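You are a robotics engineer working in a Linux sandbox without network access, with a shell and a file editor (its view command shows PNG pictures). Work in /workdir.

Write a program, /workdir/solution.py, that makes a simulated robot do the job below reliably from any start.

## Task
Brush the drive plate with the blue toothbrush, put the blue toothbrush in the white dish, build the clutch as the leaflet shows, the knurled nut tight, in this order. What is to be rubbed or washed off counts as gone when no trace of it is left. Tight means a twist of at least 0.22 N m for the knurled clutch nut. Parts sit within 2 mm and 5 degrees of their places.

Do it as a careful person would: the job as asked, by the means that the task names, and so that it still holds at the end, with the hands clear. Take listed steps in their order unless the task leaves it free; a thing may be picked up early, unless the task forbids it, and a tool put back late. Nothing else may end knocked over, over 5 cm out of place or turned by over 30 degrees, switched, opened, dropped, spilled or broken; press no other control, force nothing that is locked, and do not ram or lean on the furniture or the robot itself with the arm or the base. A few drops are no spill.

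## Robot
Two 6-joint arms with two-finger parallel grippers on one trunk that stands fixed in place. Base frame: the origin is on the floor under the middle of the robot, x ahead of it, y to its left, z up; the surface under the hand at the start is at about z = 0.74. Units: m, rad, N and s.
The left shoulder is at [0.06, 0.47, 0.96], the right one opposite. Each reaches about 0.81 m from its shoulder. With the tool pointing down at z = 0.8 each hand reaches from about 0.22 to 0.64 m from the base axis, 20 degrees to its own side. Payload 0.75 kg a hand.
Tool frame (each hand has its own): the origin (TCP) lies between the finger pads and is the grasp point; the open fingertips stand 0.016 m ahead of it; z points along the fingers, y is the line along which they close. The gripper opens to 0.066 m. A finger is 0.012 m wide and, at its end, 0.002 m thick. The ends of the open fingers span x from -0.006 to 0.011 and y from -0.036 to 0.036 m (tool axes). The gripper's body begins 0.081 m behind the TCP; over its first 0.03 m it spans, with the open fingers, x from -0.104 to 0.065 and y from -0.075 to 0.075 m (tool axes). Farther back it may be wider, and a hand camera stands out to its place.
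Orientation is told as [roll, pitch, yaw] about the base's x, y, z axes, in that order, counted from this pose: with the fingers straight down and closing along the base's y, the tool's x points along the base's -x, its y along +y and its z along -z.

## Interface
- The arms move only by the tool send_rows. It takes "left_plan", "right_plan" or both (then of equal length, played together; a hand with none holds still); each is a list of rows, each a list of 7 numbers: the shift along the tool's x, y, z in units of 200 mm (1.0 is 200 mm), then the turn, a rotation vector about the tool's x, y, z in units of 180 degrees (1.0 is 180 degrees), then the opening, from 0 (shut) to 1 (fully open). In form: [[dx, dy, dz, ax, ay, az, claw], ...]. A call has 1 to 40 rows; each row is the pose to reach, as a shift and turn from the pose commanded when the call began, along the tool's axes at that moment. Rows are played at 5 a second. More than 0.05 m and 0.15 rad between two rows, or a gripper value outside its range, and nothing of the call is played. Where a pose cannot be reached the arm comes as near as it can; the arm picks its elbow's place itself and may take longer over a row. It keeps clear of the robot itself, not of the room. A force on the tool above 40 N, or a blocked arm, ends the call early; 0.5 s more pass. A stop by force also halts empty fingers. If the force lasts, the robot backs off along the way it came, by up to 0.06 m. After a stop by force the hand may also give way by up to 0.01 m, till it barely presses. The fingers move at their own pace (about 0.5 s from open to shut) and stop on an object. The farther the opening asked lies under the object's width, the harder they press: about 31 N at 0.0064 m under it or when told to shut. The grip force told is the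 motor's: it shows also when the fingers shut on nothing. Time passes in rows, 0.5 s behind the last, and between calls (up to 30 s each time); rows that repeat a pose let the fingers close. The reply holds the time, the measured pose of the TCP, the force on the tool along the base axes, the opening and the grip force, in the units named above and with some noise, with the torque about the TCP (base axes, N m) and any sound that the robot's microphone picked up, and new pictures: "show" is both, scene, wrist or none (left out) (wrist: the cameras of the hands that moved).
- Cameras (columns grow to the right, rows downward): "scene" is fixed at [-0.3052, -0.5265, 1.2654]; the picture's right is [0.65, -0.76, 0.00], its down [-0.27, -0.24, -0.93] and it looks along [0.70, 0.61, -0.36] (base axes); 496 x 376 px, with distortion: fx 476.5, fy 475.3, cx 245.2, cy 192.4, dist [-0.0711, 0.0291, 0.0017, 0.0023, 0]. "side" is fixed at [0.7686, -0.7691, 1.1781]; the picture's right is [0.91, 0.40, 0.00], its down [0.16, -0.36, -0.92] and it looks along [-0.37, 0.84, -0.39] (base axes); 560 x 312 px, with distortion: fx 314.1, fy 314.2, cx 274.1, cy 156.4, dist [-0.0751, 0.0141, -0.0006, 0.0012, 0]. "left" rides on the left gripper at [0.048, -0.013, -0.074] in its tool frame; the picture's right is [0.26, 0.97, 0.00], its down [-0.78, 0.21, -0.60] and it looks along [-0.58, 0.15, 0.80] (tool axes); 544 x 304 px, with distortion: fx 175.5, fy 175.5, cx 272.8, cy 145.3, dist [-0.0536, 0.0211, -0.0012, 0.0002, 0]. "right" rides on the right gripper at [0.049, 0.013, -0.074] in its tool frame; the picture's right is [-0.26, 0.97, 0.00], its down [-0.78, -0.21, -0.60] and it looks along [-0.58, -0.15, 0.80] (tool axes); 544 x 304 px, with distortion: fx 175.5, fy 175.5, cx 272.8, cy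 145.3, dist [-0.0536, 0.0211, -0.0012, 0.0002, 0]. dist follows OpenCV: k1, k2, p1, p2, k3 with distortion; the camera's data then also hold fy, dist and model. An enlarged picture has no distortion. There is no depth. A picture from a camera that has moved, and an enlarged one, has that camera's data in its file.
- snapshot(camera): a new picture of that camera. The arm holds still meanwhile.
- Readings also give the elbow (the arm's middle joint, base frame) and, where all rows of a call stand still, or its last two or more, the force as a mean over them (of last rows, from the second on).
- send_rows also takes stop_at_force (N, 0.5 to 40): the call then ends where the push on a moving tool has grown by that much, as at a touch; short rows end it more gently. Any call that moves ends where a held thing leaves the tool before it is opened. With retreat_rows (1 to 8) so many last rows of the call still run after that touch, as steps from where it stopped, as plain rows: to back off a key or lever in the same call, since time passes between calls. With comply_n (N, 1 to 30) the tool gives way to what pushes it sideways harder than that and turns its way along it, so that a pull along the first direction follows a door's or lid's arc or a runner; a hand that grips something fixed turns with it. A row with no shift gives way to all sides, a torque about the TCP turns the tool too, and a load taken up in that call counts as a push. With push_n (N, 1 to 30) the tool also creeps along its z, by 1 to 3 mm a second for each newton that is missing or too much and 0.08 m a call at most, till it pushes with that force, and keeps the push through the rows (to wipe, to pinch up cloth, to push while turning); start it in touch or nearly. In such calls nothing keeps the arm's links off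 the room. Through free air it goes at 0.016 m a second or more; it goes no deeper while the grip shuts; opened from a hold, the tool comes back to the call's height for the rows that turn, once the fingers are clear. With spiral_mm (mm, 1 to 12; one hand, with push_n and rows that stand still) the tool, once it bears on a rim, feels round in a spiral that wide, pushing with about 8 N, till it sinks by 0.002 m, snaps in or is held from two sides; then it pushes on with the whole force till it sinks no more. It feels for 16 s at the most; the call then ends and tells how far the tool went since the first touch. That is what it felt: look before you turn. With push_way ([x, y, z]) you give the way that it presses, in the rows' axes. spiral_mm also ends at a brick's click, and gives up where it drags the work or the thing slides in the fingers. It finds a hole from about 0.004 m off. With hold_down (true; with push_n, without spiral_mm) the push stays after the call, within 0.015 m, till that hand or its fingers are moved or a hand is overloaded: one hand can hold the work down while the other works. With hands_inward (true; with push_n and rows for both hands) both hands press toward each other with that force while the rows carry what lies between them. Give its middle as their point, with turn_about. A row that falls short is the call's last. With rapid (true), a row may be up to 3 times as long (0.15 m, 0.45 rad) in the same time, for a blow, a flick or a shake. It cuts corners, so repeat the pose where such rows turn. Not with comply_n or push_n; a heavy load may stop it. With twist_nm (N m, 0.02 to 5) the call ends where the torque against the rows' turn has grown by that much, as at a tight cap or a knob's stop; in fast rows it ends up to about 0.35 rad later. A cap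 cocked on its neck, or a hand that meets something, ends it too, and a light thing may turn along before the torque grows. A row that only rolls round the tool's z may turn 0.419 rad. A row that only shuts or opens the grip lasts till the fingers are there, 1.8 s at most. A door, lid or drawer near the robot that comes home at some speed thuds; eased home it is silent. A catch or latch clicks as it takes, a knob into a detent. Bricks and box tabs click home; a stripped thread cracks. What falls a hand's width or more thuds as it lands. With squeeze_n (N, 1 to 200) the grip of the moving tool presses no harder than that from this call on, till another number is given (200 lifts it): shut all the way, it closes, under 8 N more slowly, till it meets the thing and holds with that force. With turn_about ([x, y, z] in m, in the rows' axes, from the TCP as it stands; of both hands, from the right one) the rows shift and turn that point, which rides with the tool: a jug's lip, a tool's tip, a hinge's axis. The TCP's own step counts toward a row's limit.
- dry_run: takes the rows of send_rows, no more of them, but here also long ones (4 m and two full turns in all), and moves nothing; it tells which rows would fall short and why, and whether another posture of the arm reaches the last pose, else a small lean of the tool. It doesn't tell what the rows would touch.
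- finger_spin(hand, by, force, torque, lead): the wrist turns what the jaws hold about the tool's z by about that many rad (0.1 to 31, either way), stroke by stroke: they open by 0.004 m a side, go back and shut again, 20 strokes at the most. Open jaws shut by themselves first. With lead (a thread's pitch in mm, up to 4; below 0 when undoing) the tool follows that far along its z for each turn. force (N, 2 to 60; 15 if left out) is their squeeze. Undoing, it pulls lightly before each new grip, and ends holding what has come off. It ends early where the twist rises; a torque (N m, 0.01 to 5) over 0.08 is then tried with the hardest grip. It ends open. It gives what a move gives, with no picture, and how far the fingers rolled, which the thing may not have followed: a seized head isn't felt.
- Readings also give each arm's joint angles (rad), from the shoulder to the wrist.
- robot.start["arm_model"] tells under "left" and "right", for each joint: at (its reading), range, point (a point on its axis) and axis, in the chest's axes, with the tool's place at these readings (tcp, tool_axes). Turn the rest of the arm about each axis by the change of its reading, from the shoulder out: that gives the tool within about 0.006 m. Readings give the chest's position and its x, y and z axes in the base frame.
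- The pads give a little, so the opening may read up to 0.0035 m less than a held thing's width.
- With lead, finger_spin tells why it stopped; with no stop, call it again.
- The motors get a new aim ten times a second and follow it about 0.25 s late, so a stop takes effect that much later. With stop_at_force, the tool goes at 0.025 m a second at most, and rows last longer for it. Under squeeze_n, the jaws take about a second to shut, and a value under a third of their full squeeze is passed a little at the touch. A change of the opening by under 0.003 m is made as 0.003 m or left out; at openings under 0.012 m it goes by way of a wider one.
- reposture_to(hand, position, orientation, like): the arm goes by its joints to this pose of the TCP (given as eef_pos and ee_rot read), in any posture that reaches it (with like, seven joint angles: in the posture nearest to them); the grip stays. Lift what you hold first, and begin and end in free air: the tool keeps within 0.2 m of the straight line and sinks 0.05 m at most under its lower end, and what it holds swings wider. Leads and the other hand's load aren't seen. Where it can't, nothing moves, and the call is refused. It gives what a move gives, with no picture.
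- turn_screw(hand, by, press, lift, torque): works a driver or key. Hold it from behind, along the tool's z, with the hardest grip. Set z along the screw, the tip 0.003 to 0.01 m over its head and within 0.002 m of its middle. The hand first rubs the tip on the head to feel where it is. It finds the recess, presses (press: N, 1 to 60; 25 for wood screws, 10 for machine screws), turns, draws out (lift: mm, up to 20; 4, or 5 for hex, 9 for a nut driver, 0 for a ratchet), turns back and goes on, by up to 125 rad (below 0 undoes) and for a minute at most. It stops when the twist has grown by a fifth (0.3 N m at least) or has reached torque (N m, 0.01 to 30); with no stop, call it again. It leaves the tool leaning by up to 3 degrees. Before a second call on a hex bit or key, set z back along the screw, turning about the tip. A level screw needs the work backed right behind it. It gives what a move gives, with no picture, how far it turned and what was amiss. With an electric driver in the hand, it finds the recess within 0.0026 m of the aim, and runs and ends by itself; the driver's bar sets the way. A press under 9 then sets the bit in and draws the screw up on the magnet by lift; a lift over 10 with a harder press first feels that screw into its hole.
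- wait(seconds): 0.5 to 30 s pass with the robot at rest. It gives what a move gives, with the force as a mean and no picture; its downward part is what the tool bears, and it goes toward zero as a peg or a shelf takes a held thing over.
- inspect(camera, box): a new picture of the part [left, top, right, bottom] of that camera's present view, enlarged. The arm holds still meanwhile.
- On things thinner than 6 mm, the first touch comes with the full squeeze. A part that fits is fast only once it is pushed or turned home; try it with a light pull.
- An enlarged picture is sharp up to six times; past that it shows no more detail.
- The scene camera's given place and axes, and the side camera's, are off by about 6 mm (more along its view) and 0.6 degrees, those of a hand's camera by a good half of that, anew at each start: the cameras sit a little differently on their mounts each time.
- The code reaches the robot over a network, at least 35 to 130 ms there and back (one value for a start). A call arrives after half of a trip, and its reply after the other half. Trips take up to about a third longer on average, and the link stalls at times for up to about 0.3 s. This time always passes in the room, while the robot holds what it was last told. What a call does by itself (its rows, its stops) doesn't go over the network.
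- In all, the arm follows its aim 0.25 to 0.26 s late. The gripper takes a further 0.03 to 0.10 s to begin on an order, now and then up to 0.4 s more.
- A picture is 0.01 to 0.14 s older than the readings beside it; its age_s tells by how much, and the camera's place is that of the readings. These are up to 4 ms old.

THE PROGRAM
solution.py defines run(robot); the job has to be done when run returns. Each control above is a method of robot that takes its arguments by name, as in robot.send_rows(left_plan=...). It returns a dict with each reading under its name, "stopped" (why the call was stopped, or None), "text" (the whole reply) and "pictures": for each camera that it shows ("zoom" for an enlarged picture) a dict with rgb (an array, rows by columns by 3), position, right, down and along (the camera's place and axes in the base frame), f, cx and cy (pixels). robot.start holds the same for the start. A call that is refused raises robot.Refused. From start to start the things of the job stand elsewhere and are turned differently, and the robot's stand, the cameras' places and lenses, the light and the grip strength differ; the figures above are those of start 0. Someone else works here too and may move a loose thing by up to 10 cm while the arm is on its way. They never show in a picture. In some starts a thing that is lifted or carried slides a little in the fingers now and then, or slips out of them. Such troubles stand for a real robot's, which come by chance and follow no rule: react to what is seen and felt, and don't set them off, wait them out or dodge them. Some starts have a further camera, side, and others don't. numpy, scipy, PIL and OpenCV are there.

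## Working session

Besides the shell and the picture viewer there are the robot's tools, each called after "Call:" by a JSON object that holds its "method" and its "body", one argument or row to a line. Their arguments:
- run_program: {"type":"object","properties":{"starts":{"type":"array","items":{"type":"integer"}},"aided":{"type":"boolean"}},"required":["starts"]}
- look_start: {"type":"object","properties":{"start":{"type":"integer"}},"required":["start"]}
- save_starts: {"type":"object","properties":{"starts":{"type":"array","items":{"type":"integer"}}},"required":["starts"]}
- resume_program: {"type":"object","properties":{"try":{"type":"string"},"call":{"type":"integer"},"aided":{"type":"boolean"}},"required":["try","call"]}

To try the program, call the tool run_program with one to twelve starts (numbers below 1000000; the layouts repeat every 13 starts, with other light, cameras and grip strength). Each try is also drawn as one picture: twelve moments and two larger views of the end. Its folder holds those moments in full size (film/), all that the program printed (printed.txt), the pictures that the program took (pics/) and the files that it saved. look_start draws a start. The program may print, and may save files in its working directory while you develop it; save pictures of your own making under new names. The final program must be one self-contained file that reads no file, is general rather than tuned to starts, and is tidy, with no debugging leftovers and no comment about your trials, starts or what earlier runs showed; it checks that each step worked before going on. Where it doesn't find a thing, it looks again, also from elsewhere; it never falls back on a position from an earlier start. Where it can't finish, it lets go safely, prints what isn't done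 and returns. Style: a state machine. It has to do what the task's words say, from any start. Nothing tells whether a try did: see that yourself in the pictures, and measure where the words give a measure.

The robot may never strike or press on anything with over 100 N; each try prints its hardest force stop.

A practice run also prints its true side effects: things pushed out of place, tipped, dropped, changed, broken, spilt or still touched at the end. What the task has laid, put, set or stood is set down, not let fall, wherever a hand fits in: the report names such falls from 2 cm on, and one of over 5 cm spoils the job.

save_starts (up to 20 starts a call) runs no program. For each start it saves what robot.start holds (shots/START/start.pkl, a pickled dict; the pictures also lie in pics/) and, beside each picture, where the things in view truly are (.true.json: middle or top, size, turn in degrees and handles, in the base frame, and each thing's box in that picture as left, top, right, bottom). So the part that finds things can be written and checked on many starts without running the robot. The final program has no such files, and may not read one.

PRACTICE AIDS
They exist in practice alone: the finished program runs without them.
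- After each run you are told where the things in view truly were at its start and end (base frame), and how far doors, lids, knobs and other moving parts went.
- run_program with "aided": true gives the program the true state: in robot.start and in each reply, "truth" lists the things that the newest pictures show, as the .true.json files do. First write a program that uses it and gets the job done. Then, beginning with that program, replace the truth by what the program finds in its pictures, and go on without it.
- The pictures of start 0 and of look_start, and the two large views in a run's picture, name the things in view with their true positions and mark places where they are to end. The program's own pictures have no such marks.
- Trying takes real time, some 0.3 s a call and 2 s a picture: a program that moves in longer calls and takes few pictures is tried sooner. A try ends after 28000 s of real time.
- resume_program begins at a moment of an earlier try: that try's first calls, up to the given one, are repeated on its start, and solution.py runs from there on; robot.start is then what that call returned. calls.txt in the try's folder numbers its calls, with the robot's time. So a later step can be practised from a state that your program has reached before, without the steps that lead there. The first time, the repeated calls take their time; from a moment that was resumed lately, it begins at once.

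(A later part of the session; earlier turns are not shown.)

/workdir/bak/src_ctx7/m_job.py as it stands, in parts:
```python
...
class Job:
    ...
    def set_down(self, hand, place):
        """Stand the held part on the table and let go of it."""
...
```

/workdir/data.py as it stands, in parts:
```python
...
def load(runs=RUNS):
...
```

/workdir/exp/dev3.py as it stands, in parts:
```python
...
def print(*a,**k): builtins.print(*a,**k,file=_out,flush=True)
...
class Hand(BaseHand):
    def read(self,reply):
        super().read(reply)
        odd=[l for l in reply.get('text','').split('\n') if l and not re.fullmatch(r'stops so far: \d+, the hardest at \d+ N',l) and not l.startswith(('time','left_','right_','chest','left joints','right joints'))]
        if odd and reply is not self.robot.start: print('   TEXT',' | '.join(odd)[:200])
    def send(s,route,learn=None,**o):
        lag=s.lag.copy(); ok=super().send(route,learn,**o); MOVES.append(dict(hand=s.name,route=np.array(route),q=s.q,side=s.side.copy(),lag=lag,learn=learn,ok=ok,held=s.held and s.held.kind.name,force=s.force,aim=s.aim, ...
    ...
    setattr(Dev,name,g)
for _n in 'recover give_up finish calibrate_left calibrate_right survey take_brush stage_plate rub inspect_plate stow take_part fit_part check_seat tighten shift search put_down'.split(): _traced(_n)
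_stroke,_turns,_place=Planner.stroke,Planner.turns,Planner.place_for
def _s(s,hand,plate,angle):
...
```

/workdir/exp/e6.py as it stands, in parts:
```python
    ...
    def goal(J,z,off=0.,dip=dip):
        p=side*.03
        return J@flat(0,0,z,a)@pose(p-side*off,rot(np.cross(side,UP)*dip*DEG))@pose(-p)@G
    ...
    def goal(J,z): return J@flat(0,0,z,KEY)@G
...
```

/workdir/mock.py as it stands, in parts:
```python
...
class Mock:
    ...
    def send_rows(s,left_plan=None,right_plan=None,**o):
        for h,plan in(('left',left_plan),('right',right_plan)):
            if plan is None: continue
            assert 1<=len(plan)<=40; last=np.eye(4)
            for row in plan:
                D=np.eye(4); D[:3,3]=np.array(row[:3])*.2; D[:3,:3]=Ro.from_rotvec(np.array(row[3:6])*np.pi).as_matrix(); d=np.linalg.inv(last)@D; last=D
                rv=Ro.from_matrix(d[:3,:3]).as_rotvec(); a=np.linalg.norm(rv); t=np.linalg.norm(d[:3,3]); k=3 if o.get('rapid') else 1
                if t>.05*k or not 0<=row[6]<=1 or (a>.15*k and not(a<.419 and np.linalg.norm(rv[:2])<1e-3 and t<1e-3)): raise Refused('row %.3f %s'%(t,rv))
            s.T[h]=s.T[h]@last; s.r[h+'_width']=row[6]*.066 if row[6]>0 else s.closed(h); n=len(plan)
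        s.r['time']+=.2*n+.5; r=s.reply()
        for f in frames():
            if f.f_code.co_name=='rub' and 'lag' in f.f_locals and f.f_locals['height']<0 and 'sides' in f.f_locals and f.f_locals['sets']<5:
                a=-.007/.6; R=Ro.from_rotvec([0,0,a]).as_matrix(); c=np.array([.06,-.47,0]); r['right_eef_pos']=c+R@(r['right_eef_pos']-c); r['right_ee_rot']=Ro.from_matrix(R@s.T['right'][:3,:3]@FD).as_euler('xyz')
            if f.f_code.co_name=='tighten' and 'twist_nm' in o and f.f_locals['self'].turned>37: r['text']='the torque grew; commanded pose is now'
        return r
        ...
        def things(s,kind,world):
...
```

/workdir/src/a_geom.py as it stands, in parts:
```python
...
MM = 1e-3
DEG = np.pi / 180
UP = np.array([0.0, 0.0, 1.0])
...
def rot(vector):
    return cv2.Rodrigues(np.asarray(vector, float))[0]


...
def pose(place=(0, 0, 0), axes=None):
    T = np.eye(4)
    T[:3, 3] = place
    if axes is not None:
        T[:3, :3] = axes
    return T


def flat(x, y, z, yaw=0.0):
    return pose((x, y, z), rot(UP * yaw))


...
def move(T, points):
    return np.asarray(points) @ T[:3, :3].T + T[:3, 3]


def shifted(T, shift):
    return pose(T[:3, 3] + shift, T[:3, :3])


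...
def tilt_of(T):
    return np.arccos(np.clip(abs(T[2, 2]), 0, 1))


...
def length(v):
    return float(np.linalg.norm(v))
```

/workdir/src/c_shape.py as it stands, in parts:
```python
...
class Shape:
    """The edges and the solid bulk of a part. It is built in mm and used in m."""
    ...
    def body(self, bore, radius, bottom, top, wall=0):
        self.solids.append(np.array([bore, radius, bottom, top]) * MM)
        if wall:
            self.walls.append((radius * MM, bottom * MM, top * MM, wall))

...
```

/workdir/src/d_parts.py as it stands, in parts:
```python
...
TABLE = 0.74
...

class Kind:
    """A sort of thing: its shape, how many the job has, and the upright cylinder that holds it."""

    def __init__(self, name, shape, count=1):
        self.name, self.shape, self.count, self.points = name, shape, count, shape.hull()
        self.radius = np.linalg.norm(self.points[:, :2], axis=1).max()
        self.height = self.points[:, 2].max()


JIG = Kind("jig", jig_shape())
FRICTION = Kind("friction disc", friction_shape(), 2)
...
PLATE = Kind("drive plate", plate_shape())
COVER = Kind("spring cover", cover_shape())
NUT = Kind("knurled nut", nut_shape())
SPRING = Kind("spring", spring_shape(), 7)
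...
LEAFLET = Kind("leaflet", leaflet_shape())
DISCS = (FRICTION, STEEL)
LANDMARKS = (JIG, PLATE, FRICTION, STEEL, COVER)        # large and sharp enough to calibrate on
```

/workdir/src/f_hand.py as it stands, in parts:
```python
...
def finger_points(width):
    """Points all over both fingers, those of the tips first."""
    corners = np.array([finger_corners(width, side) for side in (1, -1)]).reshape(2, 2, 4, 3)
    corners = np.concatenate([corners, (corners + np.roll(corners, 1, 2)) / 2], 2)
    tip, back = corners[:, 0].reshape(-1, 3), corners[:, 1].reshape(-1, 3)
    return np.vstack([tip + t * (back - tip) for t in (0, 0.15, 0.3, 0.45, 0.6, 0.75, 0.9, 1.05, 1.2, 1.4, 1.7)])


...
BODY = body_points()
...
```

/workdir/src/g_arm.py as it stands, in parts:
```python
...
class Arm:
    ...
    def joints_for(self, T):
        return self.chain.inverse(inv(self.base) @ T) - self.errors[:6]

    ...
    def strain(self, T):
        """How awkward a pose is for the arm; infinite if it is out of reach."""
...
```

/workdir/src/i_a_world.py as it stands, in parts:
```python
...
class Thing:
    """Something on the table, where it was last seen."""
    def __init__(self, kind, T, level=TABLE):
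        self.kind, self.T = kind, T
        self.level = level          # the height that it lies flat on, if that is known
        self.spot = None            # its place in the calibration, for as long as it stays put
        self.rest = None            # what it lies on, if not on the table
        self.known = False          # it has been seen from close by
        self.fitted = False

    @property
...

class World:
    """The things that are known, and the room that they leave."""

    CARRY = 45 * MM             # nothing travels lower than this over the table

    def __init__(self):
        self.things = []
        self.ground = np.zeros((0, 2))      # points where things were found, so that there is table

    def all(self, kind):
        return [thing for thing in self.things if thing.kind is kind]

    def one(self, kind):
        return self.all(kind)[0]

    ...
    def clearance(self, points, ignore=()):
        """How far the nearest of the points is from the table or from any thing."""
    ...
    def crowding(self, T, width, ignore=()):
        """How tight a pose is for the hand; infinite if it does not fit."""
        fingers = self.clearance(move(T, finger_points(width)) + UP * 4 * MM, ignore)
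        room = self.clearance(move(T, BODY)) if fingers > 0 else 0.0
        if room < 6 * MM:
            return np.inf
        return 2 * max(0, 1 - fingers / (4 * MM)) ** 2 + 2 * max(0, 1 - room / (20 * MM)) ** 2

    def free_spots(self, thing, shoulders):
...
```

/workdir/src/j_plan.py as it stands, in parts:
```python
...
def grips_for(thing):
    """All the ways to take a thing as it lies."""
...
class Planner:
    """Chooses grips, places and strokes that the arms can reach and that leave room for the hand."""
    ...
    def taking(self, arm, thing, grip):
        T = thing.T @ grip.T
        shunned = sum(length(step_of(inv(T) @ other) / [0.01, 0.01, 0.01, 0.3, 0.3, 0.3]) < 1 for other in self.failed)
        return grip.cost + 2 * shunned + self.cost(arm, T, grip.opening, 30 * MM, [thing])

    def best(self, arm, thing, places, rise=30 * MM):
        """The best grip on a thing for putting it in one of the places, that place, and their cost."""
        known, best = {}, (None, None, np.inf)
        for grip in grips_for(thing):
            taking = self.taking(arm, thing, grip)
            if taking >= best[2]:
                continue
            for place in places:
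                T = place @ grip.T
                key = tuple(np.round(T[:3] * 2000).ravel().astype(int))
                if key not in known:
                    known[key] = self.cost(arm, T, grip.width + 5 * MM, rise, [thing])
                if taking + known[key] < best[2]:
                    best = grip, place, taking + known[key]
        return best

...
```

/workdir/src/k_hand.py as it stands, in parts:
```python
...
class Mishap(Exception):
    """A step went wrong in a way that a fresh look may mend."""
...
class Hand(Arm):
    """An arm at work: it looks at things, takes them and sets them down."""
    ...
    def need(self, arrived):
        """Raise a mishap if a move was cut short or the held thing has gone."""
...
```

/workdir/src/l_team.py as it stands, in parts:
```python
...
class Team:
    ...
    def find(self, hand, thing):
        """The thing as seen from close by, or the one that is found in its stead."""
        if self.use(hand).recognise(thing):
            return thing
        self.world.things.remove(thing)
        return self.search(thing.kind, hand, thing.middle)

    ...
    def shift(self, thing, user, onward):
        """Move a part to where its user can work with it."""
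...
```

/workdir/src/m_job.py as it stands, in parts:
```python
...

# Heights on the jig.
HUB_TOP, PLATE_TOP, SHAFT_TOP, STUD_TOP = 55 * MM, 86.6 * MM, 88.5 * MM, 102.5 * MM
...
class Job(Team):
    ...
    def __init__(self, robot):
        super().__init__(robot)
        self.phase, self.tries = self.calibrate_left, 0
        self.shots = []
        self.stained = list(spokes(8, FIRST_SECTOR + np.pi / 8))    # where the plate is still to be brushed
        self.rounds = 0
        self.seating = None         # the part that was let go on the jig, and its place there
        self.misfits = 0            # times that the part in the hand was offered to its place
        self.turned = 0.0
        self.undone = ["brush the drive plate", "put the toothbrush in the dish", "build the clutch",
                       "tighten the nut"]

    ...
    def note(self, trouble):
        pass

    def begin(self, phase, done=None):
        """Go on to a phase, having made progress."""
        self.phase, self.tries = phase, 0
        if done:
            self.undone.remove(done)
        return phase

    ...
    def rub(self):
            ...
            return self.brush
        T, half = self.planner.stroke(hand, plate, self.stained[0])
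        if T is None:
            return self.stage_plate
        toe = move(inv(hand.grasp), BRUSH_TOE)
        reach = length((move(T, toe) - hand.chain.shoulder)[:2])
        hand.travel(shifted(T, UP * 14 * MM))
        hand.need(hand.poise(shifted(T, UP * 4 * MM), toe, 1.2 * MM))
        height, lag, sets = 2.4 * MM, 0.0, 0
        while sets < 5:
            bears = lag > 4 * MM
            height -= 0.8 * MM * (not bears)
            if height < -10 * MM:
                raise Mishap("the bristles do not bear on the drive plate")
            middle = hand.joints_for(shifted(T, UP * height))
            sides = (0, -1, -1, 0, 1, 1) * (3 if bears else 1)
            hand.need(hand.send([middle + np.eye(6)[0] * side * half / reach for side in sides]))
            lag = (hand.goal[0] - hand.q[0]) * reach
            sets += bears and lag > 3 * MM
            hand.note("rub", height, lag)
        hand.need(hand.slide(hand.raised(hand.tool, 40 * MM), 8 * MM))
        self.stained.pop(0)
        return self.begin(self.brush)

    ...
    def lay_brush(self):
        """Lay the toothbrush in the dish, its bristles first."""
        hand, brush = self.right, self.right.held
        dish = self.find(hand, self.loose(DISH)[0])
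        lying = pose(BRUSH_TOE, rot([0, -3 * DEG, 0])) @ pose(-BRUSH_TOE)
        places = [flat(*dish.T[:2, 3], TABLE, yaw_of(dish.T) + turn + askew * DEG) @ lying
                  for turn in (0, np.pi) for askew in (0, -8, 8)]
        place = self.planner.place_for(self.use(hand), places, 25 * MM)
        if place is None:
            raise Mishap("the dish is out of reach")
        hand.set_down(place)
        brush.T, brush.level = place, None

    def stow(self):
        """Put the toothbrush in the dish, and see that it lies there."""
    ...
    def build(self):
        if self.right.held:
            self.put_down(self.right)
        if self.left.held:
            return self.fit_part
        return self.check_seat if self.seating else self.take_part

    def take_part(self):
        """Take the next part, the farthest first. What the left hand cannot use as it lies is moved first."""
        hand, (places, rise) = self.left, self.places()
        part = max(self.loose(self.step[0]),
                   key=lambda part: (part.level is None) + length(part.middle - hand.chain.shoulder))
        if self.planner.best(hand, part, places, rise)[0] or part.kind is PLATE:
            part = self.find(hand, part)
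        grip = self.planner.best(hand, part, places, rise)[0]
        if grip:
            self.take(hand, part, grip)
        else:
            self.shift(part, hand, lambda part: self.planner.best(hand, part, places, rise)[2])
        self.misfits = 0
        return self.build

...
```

```bash
cd /workdir && cat lib.py && cat > t5.py <<'EOF'
from lib import *
import pickle
class R: pass
r=R(); r.start=pickle.load(open('shots/0/start.pkl','rb'))
for nut,jig in(((.648,.228),(.52,.22)),((.622,.22),(.52,.22)),((.636,.151),(.52,.12))):
  for full in (0,1):
    w=World(); h=Hand(r,'left',w); p=Planner(w)
    w.things=[Thing(JIG,flat(*jig,TABLE)),Thing(LEAFLET,flat(jig[0]+.19,jig[1],TABLE)@pose(axes=rot([0,.436,0])))]
    if full: w.things+=[Thing(PLATE,flat(*jig,TABLE+.0524)),Thing(COVER,flat(*jig,TABLE+.0776))]
    n=Thing(NUT,flat(*nut,TABLE)); out=[]
    for g in grips_for(n):
        T=n.T@g.T
        if h.strain(T)<np.inf and h.strain(shifted(T,UP*.03))<np.inf:
            out.append((w.clearance(move(T,BODY))*1e3,w.clearance(move(T,finger_points(g.opening))+UP*4*MM,[n])*1e3,tilt_of(T)/DEG,np.arctan2(-T[0,1],T[1,1])/DEG,h.strain(T)))
    print(nut,full); print(np.round(sorted(out,reverse=True)[:4],1))
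EOF
python3 t5.py
```

```text
import glob,os
for _f in sorted(glob.glob('/workdir/src/[a-z]_*.py')): exec(compile(open(_f).read(),_f,'exec'),globals())
(0.648, 0.228) 0
[[ 24.7   7.5  35.  -75.    0.6]
 [ 21.9   7.5  25.  -60.    0.3]
 [ 19.9   7.5  40.  -75.    0.6]
 [ 16.8   7.5  45.  -75.    0.7]]
(0.648, 0.228) 1
[[ 13.4   7.5  35.  -75.    0.6]
 [ 12.7   7.5  40.  -75.    0.6]
 [ 12.6   7.5  45.  -75.    0.7]
 [  3.8   7.5  25.   -0.    0.1]]
(0.622, 0.22) 0
[[ 18.9  -1.1  30.  -75.    0.3]
 [ 18.2   0.8  18.  -75.    0.4]
 [ 17.8  -1.3  35.  -75.    0.5]
 [ 17.7  -1.3  25.  -75.    0.3]]
(0.622, 0.22) 1
[[  4.5   7.5  10.   -0.    0.5]
 [  4.2   0.8  18.  -75.    0.4]
 [  2.7  -1.3  25.  -75.    0.3]
 [  2.4  -2.2  45.  -75.    0.8]]
(0.636, 0.151) 0
[[ 27.2   7.5  30.  -60.    0.3]
 [ 24.1   7.5  35.  -60.    0.3]
 [ 22.1   7.5  40.  -60.    0.6]
 [ 20.6   7.5  25.  -45.    0.3]]
(0.636, 0.151) 1
[[  6.7   3.5  30.  -60.    0.3]
 [  5.1   4.5  40.  -60.    0.6]
 [  4.5   2.4  45.  -60.    1. ]
 [  2.8   5.2  35.  -60.    0.3]]
```

View /workdir/start0/pics/000_side.png

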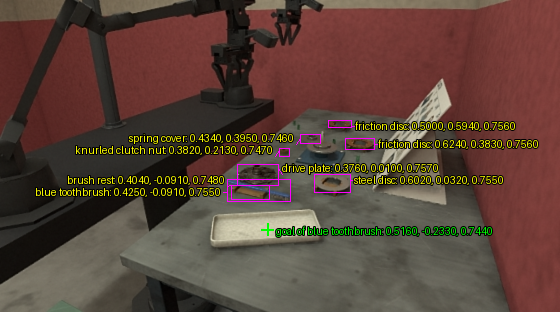

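```bash
cd /workdir && cp -r src bak/src_ctx8 && python3 - <<'EOF'
import re
def sub(f,a,b,n=1):
    s=open(f).read(); assert s.count(a)==n,(f,a,s.count(a)); open(f,'w').write(s.replace(a,b))
sub('src/d_parts.py','''class Kind:''','''def clutch_shape():
    """The room that the finished clutch takes up on the jig."""
    s = Shape()
    for radius, top in ((61, 60), (47, 81), (21, 91)):
        s.body(0, radius, 45, top)
    return s


class Kind:''')
sub('src/d_parts.py','''DISCS = (FRICTION''','''CLUTCH = Kind("clutch", clutch_shape())
DISCS = (FRICTION''')
sub('src/i_a_world.py','''        if room < 6 * MM:
            return np.inf
        return 2 * max(0, 1 - fingers / (4 * MM)) ** 2 + 2 * max(0, 1 - room / (20 * MM)) ** 2
''','''        if room < 1 * MM:
            return np.inf
        return (2 * max(0, 1 - fingers / (4 * MM)) ** 2 + 2 * max(0, 1 - room / (20 * MM)) ** 2
                + AWKWARD * (room < 6 * MM))
''')
sub('src/i_a_world.py','''class World:''','''AWKWARD = 8                 # the cost of a pose that is taken only for want of a better one


class World:''')
sub('src/i_a_world.py','''        self.fitted = False
''','''        self.staged = False         # it has been moved to a handier place
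        self.fitted = False
''')
sub('src/j_plan.py','''    def best(self, arm''','''    def taking_later(self, arm, thing):
        """The least cost of taking a thing once the clutch stands on the jig."""
        self.world.things.append(Thing(CLUTCH, self.world.one(JIG).T))
        cost = min(self.taking(arm, thing, grip) for grip in grips_for(thing))
        self.world.things.pop()
        return cost

    def best(self, arm''')
sub('src/l_team.py','''            hand.set_down(place)

''','''            hand.set_down(place)
            thing.staged = True

''')
sub('src/m_job.py','''        return self.check_seat if self.seating else self.take_part

''','''        return self.check_seat if self.seating else self.take_part if self.cleared else self.clear_jig

    def clear_jig(self):
        """Move away the parts that the growing clutch would shut in."""
        hand, jig = self.left, self.world.one(JIG)
        for part in self.world.all(NUT) + self.world.all(COVER) + self.world.all(SPRING):
            if (self.tries < 12 and not part.staged and length(part.middle - jig.middle) < 0.17
                    and self.planner.taking_later(hand, part) > AWKWARD / 2):
                self.shift(part, hand, lambda part: self.planner.taking_later(hand, part))
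                return self.build
        self.cleared = True
        return self.begin(self.build)

''')
sub('src/m_job.py','''        self.seating = None         #''','''        self.cleared = False        # no part lies too close to the jig
        self.seating = None         #''')
sub('src/m_job.py','''        if self.planner.best(hand, part, places, rise)[0] or part.kind is PLATE:
            part = self.find(hand, part)
        grip = self.planner.best(hand, part, places, rise)[0]
        if grip:
''','''        limit = np.inf if part.staged else AWKWARD
        if self.planner.best(hand, part, places, rise)[2] < limit or part.kind is PLATE:
            part = self.find(hand, part)
        grip, _, cost = self.planner.best(hand, part, places, rise)
        if cost < limit:
''')
sub('src/m_job.py','''        height, lag, sets = 2.4 * MM, 0.0, 0
        while sets < 5:
            bears = lag > 4 * MM
            height -= 0.8 * MM * (not bears)
            if height < -10 * MM:
                raise Mishap("the bristles do not bear on the drive plate")
            middle = hand.joints_for(shifted(T, UP * height))
            sides = (0, -1, -1, 0, 1, 1) * (3 if bears else 1)
            hand.need(hand.send([middle + np.eye(6)[0] * side * half / reach for side in sides]))
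            lag = (hand.goal[0] - hand.q[0]) * reach
            sets += bears and lag > 3 * MM
            hand.note("rub", height, lag)
''','''        height, lag, rubbed = 2.4 * MM, 0.0, 0.0
        while rubbed < RUBBING:
            bears = lag > 4 * MM
            height -= 0.8 * MM * (not bears)
            if height < -10 * MM:
                raise Mishap("the bristles do not bear on the drive plate")
            middle, swing = hand.joints_for(shifted(T, UP * height)), 0.8 * half + np.clip(lag, 0, 6 * MM)
            sides = (0, -1, -1, 0, 1, 1) * (3 if bears else 1)
            hand.need(hand.send([middle + np.eye(6)[0] * side * swing / reach for side in sides]))
            lag = (hand.goal[0] - hand.q[0]) * reach
            rubbed += 12 * max(swing - lag, 4 * MM) * (bears and lag > 3 * MM)
            hand.note("rub", height, lag)
''')
sub('src/m_job.py','''# Heights on the jig.''','''RUBBING = 0.55              # the way that the bristles go on each eighth of the plate
# Heights on the jig.''')
sub('exp/dev3.py',"'recover give_up","'clear_jig recover give_up")
sub('exp/dev3.py',"_stroke,_turns,_place=","""_best=Planner.best
def _b(s,*a):
    r=_best(s,*a)
    if sys._getframe(1).f_code.co_name=='take_part': print('  cost %.1f'%r[2],end='')
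    return r
Planner.best=_b
_stroke,_turns,_place=""")
sub('mock.py',"f.f_locals['sets']<5","f.f_locals['rubbed']<.55")
EOF
cat > mockall.sh <<'EOF'
python3 mk.py exp/dev3.py
for l in ${@:-0 1 2 3 4 5 6 7 8 9 10 11 12}; do echo $l; done | xargs -P 2 -I{} sh -c 'timeout 500 python3 mock.py {} > /tmp/mock_{}.log 2>&1'
for l in ${@:-0 1 2 3 4 5 6 7 8 9 10 11 12}; do tail -n 1 /tmp/mock_$l.log; grep -E 'turns|Trouble|== (shift|stage|put_down)' /tmp/mock/$l/out.txt | tr '\n' ';' | cut -c1-300; grep -oE 'cost [0-9.inf]+' /tmp/mock/$l/out.txt | awk '{printf "%s ",$2}'; echo; done
EOF
time sh mockall.sh
```

```text
0 time 1265 calls 541 pics 148 The job is done.
  turns tilt 0 range 270;
0.1 0.1 2.9 2.9 0.3 0.3 0.4 0.4 1.1 1.1 0.6 0.6 0.1 0.1 0.0 0.0 0.0 0.0 0.6 0.6 0.9 0.9 0.1 0.1 0.0 0.0 
1 time 1490 calls 660 pics 161 The job is done.
== shift t=557 cpu 3 ;  cost inf  cost inf== shift t=644 cpu 10 ;  cost inf== shift t=801 cpu 16 ;  turns tilt 45 range 80;
1.7 1.7 inf inf 4.1 4.1 2.3 2.3 inf inf 1.5 1.5 0.8 0.8 0.7 0.7 1.3 1.3 1.7 1.7 3.1 3.1 3.8 3.8 4.8 4.8 1.8 1.8 2.0 2.0 
2 time 1282 calls 555 pics 152 The job is done.
== shift t=583 cpu 3 ;  turns tilt 0 range 270;
0.2 0.2 2.6 2.6 0.2 0.2 0.0 0.0 0.0 0.0 0.0 0.0 0.2 0.2 0.2 0.2 0.4 0.4 0.8 0.8 1.0 1.0 0.6 0.6 0.0 0.0 
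3 time 1452 calls 597 pics 157 The job is done.
  cost inf  cost inf== shift t=623 cpu 4 ;  cost inf== shift t=778 cpu 9 ;  turns tilt 35 range 140;
0.2 0.2 inf inf 2.3 2.3 0.3 0.3 inf inf 0.3 0.3 0.1 0.1 0.1 0.1 0.5 0.5 0.9 0.9 1.3 1.3 1.4 1.4 1.6 1.6 0.6 0.6 1.0 1.0 
4 time 1196 calls 532 pics 148 The job is done.
  turns tilt 0 range 270;
0.2 0.2 4.0 4.0 0.3 0.3 0.4 0.4 1.6 1.6 0.9 0.9 1.1 1.1 0.1 0.1 0.0 0.0 0.6 0.6 0.7 0.7 0.1 0.1 0.2 0.2 
5 time 1305 calls 567 pics 156 The job is done.
== stage_plate t=199 cpu 1 ;== shift t=199 cpu 1 ;== shift t=598 cpu 8 ;  turns tilt 0 range 270;
0.1 0.1 3.4 3.4 0.1 0.1 0.5 0.5 0.0 0.0 0.0 0.0 0.1 0.1 0.2 0.2 0.3 0.3 0.6 0.6 0.8 0.8 0.1 0.1 0.7 0.7 
6 time 1203 calls 534 pics 148 The job is done.
  turns tilt 0 range 270;
0.2 0.2 5.5 5.5 0.2 0.2 0.2 0.2 0.8 0.8 0.1 0.1 0.0 0.0 0.0 0.0 0.1 0.1 0.4 0.4 0.7 0.7 0.1 0.1 0.6 0.6 
7 time 1311 calls 561 pics 152 The job is done.
  cost inf  cost inf== shift t=606 cpu 3 ;  turns tilt 0 range 270;
0.1 0.1 inf inf 2.3 2.3 0.2 0.2 0.9 0.9 0.5 0.5 0.4 0.4 0.0 0.0 0.1 0.1 0.5 0.5 1.0 1.0 1.1 1.1 0.5 0.5 2.2 2.2 
8 time 1284 calls 554 pics 152 The job is done.
  cost inf  cost inf== shift t=593 cpu 3 ;  turns tilt 0 range 270;
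0.1 0.1 inf inf 2.2 2.2 0.2 0.2 0.8 0.8 0.5 0.5 0.0 0.0 0.0 0.0 0.3 0.3 0.6 0.6 1.1 1.1 1.2 1.2 0.5 0.5 0.1 0.1 
9 time 1343 calls 574 pics 157 The job is done.
  cost inf  cost inf== shift t=593 cpu 3 ;  cost inf== shift t=735 cpu 10 ;  turns tilt 0 range 270;
0.1 0.1 inf inf 2.2 2.2 0.1 0.1 inf inf 0.2 0.2 1.0 1.0 0.0 0.0 0.0 0.0 0.2 0.2 0.5 0.5 0.7 0.7 1.0 1.0 0.4 0.4 0.8 0.8 
10 time 1296 calls 557 pics 152 The job is done.
  cost inf  cost inf== shift t=602 cpu 4 ;  turns tilt 0 range 270;
0.2 0.2 inf inf 2.3 2.3 0.3 0.3 0.3 0.3 0.0 0.0 0.0 0.0 0.1 0.1 0.0 0.0 0.2 0.2 1.3 1.3 1.3 1.3 0.0 0.0 0.6 0.6 
11 time 1381 calls 579 pics 158 The job is done.
== stage_plate t=368 cpu 2 ;== shift t=368 cpu 2 ;  cost inf  cost inf== shift t=719 cpu 10 ;  turns tilt 0 range 270;
0.1 0.1 inf inf 2.2 2.2 0.2 0.2 0.0 0.0 0.0 0.0 0.1 0.1 0.0 0.0 0.0 0.0 0.3 0.3 0.4 0.4 1.0 1.0 0.1 0.1 0.0 0.0 
12 time 1373 calls 581 pics 158 The job is done.
== stage_plate t=513 cpu 3 ;== shift t=513 cpu 3 ;== shift t=661 cpu 8 ;  turns tilt 0 range 270;
0.1 0.1 2.9 2.9 0.1 0.1 0.4 0.4 0.0 0.0 0.0 0.0 0.1 0.1 0.2 0.2 0.3 0.3 0.3 0.3 0.6 0.6 0.2 0.2 0.0 0.0 
real	3m12.792s
user	6m21.282s
sys	0m0.792s
```

Call:
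{"method": "run_program", "body": {
  "starts": [104,105,111,109],
  "aided": true
}}

```text
start 104: the program ran to its end; ended at 1927 s after 844 calls; force stops 0; side effects: none; picture: runs/024_start104/film.png
truly, at the start (base frame, m): blue toothbrush middle [0.425, -0.091, 0.755], turned -1.0 degrees; drive plate middle [0.376, 0.01, 0.757], turned 92.0 degrees; brush dish top [0.516, -0.233, 0.744], turned -61.0 degrees; friction disc middle [0.624, 0.383, 0.756], turned -93.0 degrees; steel disc middle [0.602, 0.032, 0.755], turned -97.0 degrees; friction disc middle [0.5, 0.594, 0.756], turned -87.0 degrees; clutch spring middle [0.304, 0.544, 0.751], turned 44.0 degrees; clutch spring middle [0.342, 0.492, 0.751], turned 169.0 degrees; clutch spring middle [0.517, 0.097, 0.751], turned 39.0 degrees; clutch spring middle [0.529, 0.368, 0.751], turned -132.0 degrees; clutch spring middle [0.641, 0.242, 0.751], turned 62.0 degrees; clutch spring middle [0.585, 0.112, 0.751], turned -40.0 degrees; spring cover middle [0.434, 0.395, 0.746], turned 138.0 degrees; knurled clutch nut middle [0.382, 0.213, 0.747], turned 6.0 degrees; brush rest middle [0.404, -0.091, 0.748], turned 0.0 degrees; white dish middle [0.516, -0.233, 0.75], turned -61.0 degrees
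truly, at the end (base frame, m): blue toothbrush middle [0.521, -0.236, 0.748], turned 31.0 degrees; drive plate middle [0.52, 0.22, 0.809], turned -90.0 degrees; brush dish top [0.516, -0.233, 0.744], turned -61.0 degrees; friction disc middle [0.52, 0.22, 0.788], turned -135.0 degrees; steel disc middle [0.52, 0.22, 0.791], turned -30.0 degrees; friction disc middle [0.52, 0.22, 0.793], turned -135.0 degrees; clutch spring middle [0.489, 0.199, 0.806], turned -16.0 degrees; clutch spring middle [0.539, 0.254, 0.806], turned 138.0 degrees; clutch spring middle [0.518, 0.183, 0.806], turned -146.0 degrees; clutch spring middle [0.549, 0.195, 0.806], turned 77.0 degrees; clutch spring middle [0.558, 0.226, 0.806], turned -114.0 degrees; spring cover middle [0.521, 0.221, 0.823], turned 127.0 degrees; knurled clutch nut middle [0.52, 0.22, 0.837], turned 53.0 degrees; wooden rest middle [0.499, 0.589, 0.747], turned -90.0 degrees; wooden rest middle [0.624, 0.383, 0.747], turned -93.0 degrees; white dish middle [0.516, -0.233, 0.75], turned -61.0 degrees

start 105: the program ran to its end; ended at 455 s after 198 calls; force stops 0; side effects: none; picture: runs/024_start105/film.png
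truly, at the start (base frame, m): blue toothbrush middle [0.496, -0.244, 0.755], turned 8.0 degrees; drive plate middle [0.462, -0.095, 0.757], turned 88.0 degrees; brush dish top [0.587, -0.354, 0.744], turned -98.0 degrees; friction disc middle [0.712, 0.212, 0.756], turned -92.0 degrees; steel disc middle [0.697, -0.146, 0.755], turned -104.0 degrees; friction disc middle [0.658, 0.427, 0.756], turned -95.0 degrees; clutch spring middle [0.639, 0.319, 0.751], turned 85.0 degrees; clutch spring middle [0.52, 0.155, 0.751], turned 108.0 degrees; clutch spring middle [0.475, 0.053, 0.751], turned -147.0 degrees; clutch spring middle [0.593, -0.034, 0.751], turned -94.0 degrees; clutch spring middle [0.451, 0.093, 0.751], turned 21.0 degrees; clutch spring middle [0.409, 0.363, 0.751], turned -124.0 degrees; clutch spring middle [0.529, 0.0, 0.751], turned -37.0 degrees; spring cover middle [0.546, 0.243, 0.746], turned -2.0 degrees; knurled clutch nut middle [0.453, 0.307, 0.747], turned -17.0 degrees; brush rest middle [0.475, -0.247, 0.748], turned 8.0 degrees
truly, at the end (base frame, m): blue toothbrush middle [0.496, -0.244, 0.755], turned 8.0 degrees; drive plate middle [0.462, -0.095, 0.757], turned 88.0 degrees; brush dish top [0.587, -0.354, 0.744], turned -98.0 degrees; friction disc middle [0.712, 0.212, 0.756], turned -92.0 degrees; steel disc middle [0.697, -0.146, 0.755], turned -104.0 degrees; friction disc middle [0.658, 0.427, 0.756], turned -95.0 degrees; clutch spring middle [0.639, 0.319, 0.751], turned 85.0 degrees; clutch spring middle [0.52, 0.155, 0.751], turned 108.0 degrees; clutch spring middle [0.475, 0.053, 0.751], turned -147.0 degrees; clutch spring middle [0.593, -0.034, 0.751], turned -94.0 degrees; clutch spring middle [0.451, 0.093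, 0.751], turned 21.0 degrees; clutch spring middle [0.409, 0.363, 0.751], turned -124.0 degrees; clutch spring middle [0.529, 0.0, 0.751], turned -37.0 degrees; spring cover middle [0.546, 0.243, 0.746], turned -2.0 degrees; knurled clutch nut middle [0.453, 0.307, 0.747], turned -17.0 degrees; brush rest middle [0.475, -0.247, 0.748], turned 8.0 degrees

start 111: the program ran to its end; ended at 2359 s after 939 calls; force stops 0; side effects: none; picture: runs/024_start111/film.png
truly, at the start (base frame, m): blue toothbrush middle [0.438, -0.199, 0.755], turned -2.0 degrees; drive plate middle [0.358, -0.05, 0.757], turned 122.0 degrees; brush dish top [0.439, -0.312, 0.744], turned -78.0 degrees; friction disc middle [0.583, 0.262, 0.756], turned -92.0 degrees; steel disc middle [0.556, -0.103, 0.755], turned -84.0 degrees; friction disc middle [0.551, 0.5, 0.756], turned -71.0 degrees; clutch spring middle [0.662, 0.23, 0.751], turned -114.0 degrees; clutch spring middle [0.533, 0.373, 0.751], turned 74.0 degrees; clutch spring middle [0.373, 0.439, 0.751], turned -143.0 degrees; clutch spring middle [0.435, 0.417, 0.751], turned 108.0 degrees; clutch spring middle [0.684, 0.355, 0.751], turned -84.0 degrees; clutch spring middle [0.352, 0.5, 0.751], turned 101.0 degrees; clutch spring middle [0.403, 0.455, 0.751], turned 3.0 degrees; spring cover middle [0.432, 0.319, 0.746], turned -56.0 degrees; knurled clutch nut middle [0.636, 0.151, 0.747], turned -5.0 degrees; wooden rest middle [0.583, 0.262, 0.747], turned -92.0 degrees
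truly, at the end (base frame, m): blue toothbrush middle [0.424, -0.312, 0.748], turned -177.0 degrees; drive plate middle [0.52, 0.12, 0.809], turned -91.0 degrees; brush dish top [0.431, -0.294, 0.744], turned -71.0 degrees; friction disc middle [0.52, 0.121, 0.788], turned -135.0 degrees; steel disc middle [0.52, 0.12, 0.791], turned -30.0 degrees; friction disc middle [0.52, 0.12, 0.793], turned -135.0 degrees; clutch spring middle [0.548, 0.094, 0.806], turned -130.0 degrees; clutch spring middle [0.54, 0.153, 0.806], turned -180.0 degrees; clutch spring middle [0.484, 0.132, 0.806], turned 1.0 degrees; clutch spring middle [0.558, 0.126, 0.806], turned -99.0 degrees; clutch spring middle [0.517, 0.083, 0.806], turned -48.0 degrees; clutch spring middle [0.488, 0.1, 0.806], turned -41.0 degrees; spring cover middle [0.52, 0.119, 0.823], turned -142.0 degrees; knurled clutch nut middle [0.52, 0.12, 0.837], turned 65.0 degrees; wooden rest middle [0.551, 0.5, 0.747], turned -71.0 degrees; white dish middle [0.431, -0.294, 0.75], turned -71.0 degrees

start 109: the program ran to its end; ended at 946 s after 403 calls; force stops 0; side effects: none; picture: runs/024_start109/film.png
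truly, at the start (base frame, m): blue toothbrush middle [0.417, -0.087, 0.755], turned -8.0 degrees; drive plate middle [0.409, 0.053, 0.757], turned 54.0 degrees; brush dish top [0.537, -0.224, 0.744], turned -115.0 degrees; friction disc middle [0.576, 0.418, 0.756], turned -83.0 degrees; steel disc middle [0.601, 0.053, 0.755], turned -61.0 degrees; friction disc middle [0.565, 0.552, 0.756], turned -89.0 degrees; clutch spring middle [0.381, 0.57, 0.751], turned 36.0 degrees; clutch spring middle [0.6, 0.334, 0.751], turned -110.0 degrees; clutch spring middle [0.372, 0.252, 0.751], turned -171.0 degrees; clutch spring middle [0.411, 0.519, 0.751], turned -166.0 degrees; clutch spring middle [0.504, 0.331, 0.751], turned -172.0 degrees; clutch spring middle [0.29, 0.295, 0.751], turned 82.0 degrees; spring cover middle [0.433, 0.418, 0.746], turned 174.0 degrees; knurled clutch nut middle [0.648, 0.228, 0.747], turned 174.0 degrees; brush rest middle [0.396, -0.084, 0.748], turned -7.0 degrees; wooden rest middle [0.576, 0.418, 0.747], turned -83.0 degrees
truly, at the end (base frame, m): blue toothbrush middle [0.542, -0.223, 0.748], turned -18.0 degrees; drive plate middle [0.304, 0.037, 0.757], turned 29.0 degrees; brush dish top [0.537, -0.224, 0.744], turned -115.0 degrees; friction disc middle [0.576, 0.418, 0.756], turned -83.0 degrees; steel disc middle [0.601, 0.053, 0.755], turned -61.0 degrees; friction disc middle [0.565, 0.552, 0.756], turned -89.0 degrees; clutch spring middle [0.381, 0.57, 0.751], turned 36.0 degrees; clutch spring middle [0.6, 0.334, 0.751], turned -110.0 degrees; clutch spring middle [0.372, 0.252, 0.751], turned -171.0 degrees; clutch spring middle [0.411, 0.519, 0.751], turned -166.0 degrees; clutch spring middle [0.504, 0.331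, 0.751], turned -172.0 degrees; clutch spring middle [0.29, 0.295, 0.751], turned 82.0 degrees; spring cover middle [0.433, 0.418, 0.746], turned 174.0 degrees; knurled clutch nut middle [0.648, 0.228, 0.747], turned 174.0 degrees; wooden rest middle [0.565, 0.552, 0.747], turned -89.0 degrees; wooden rest middle [0.576, 0.418, 0.747], turned -83.0 degrees
```

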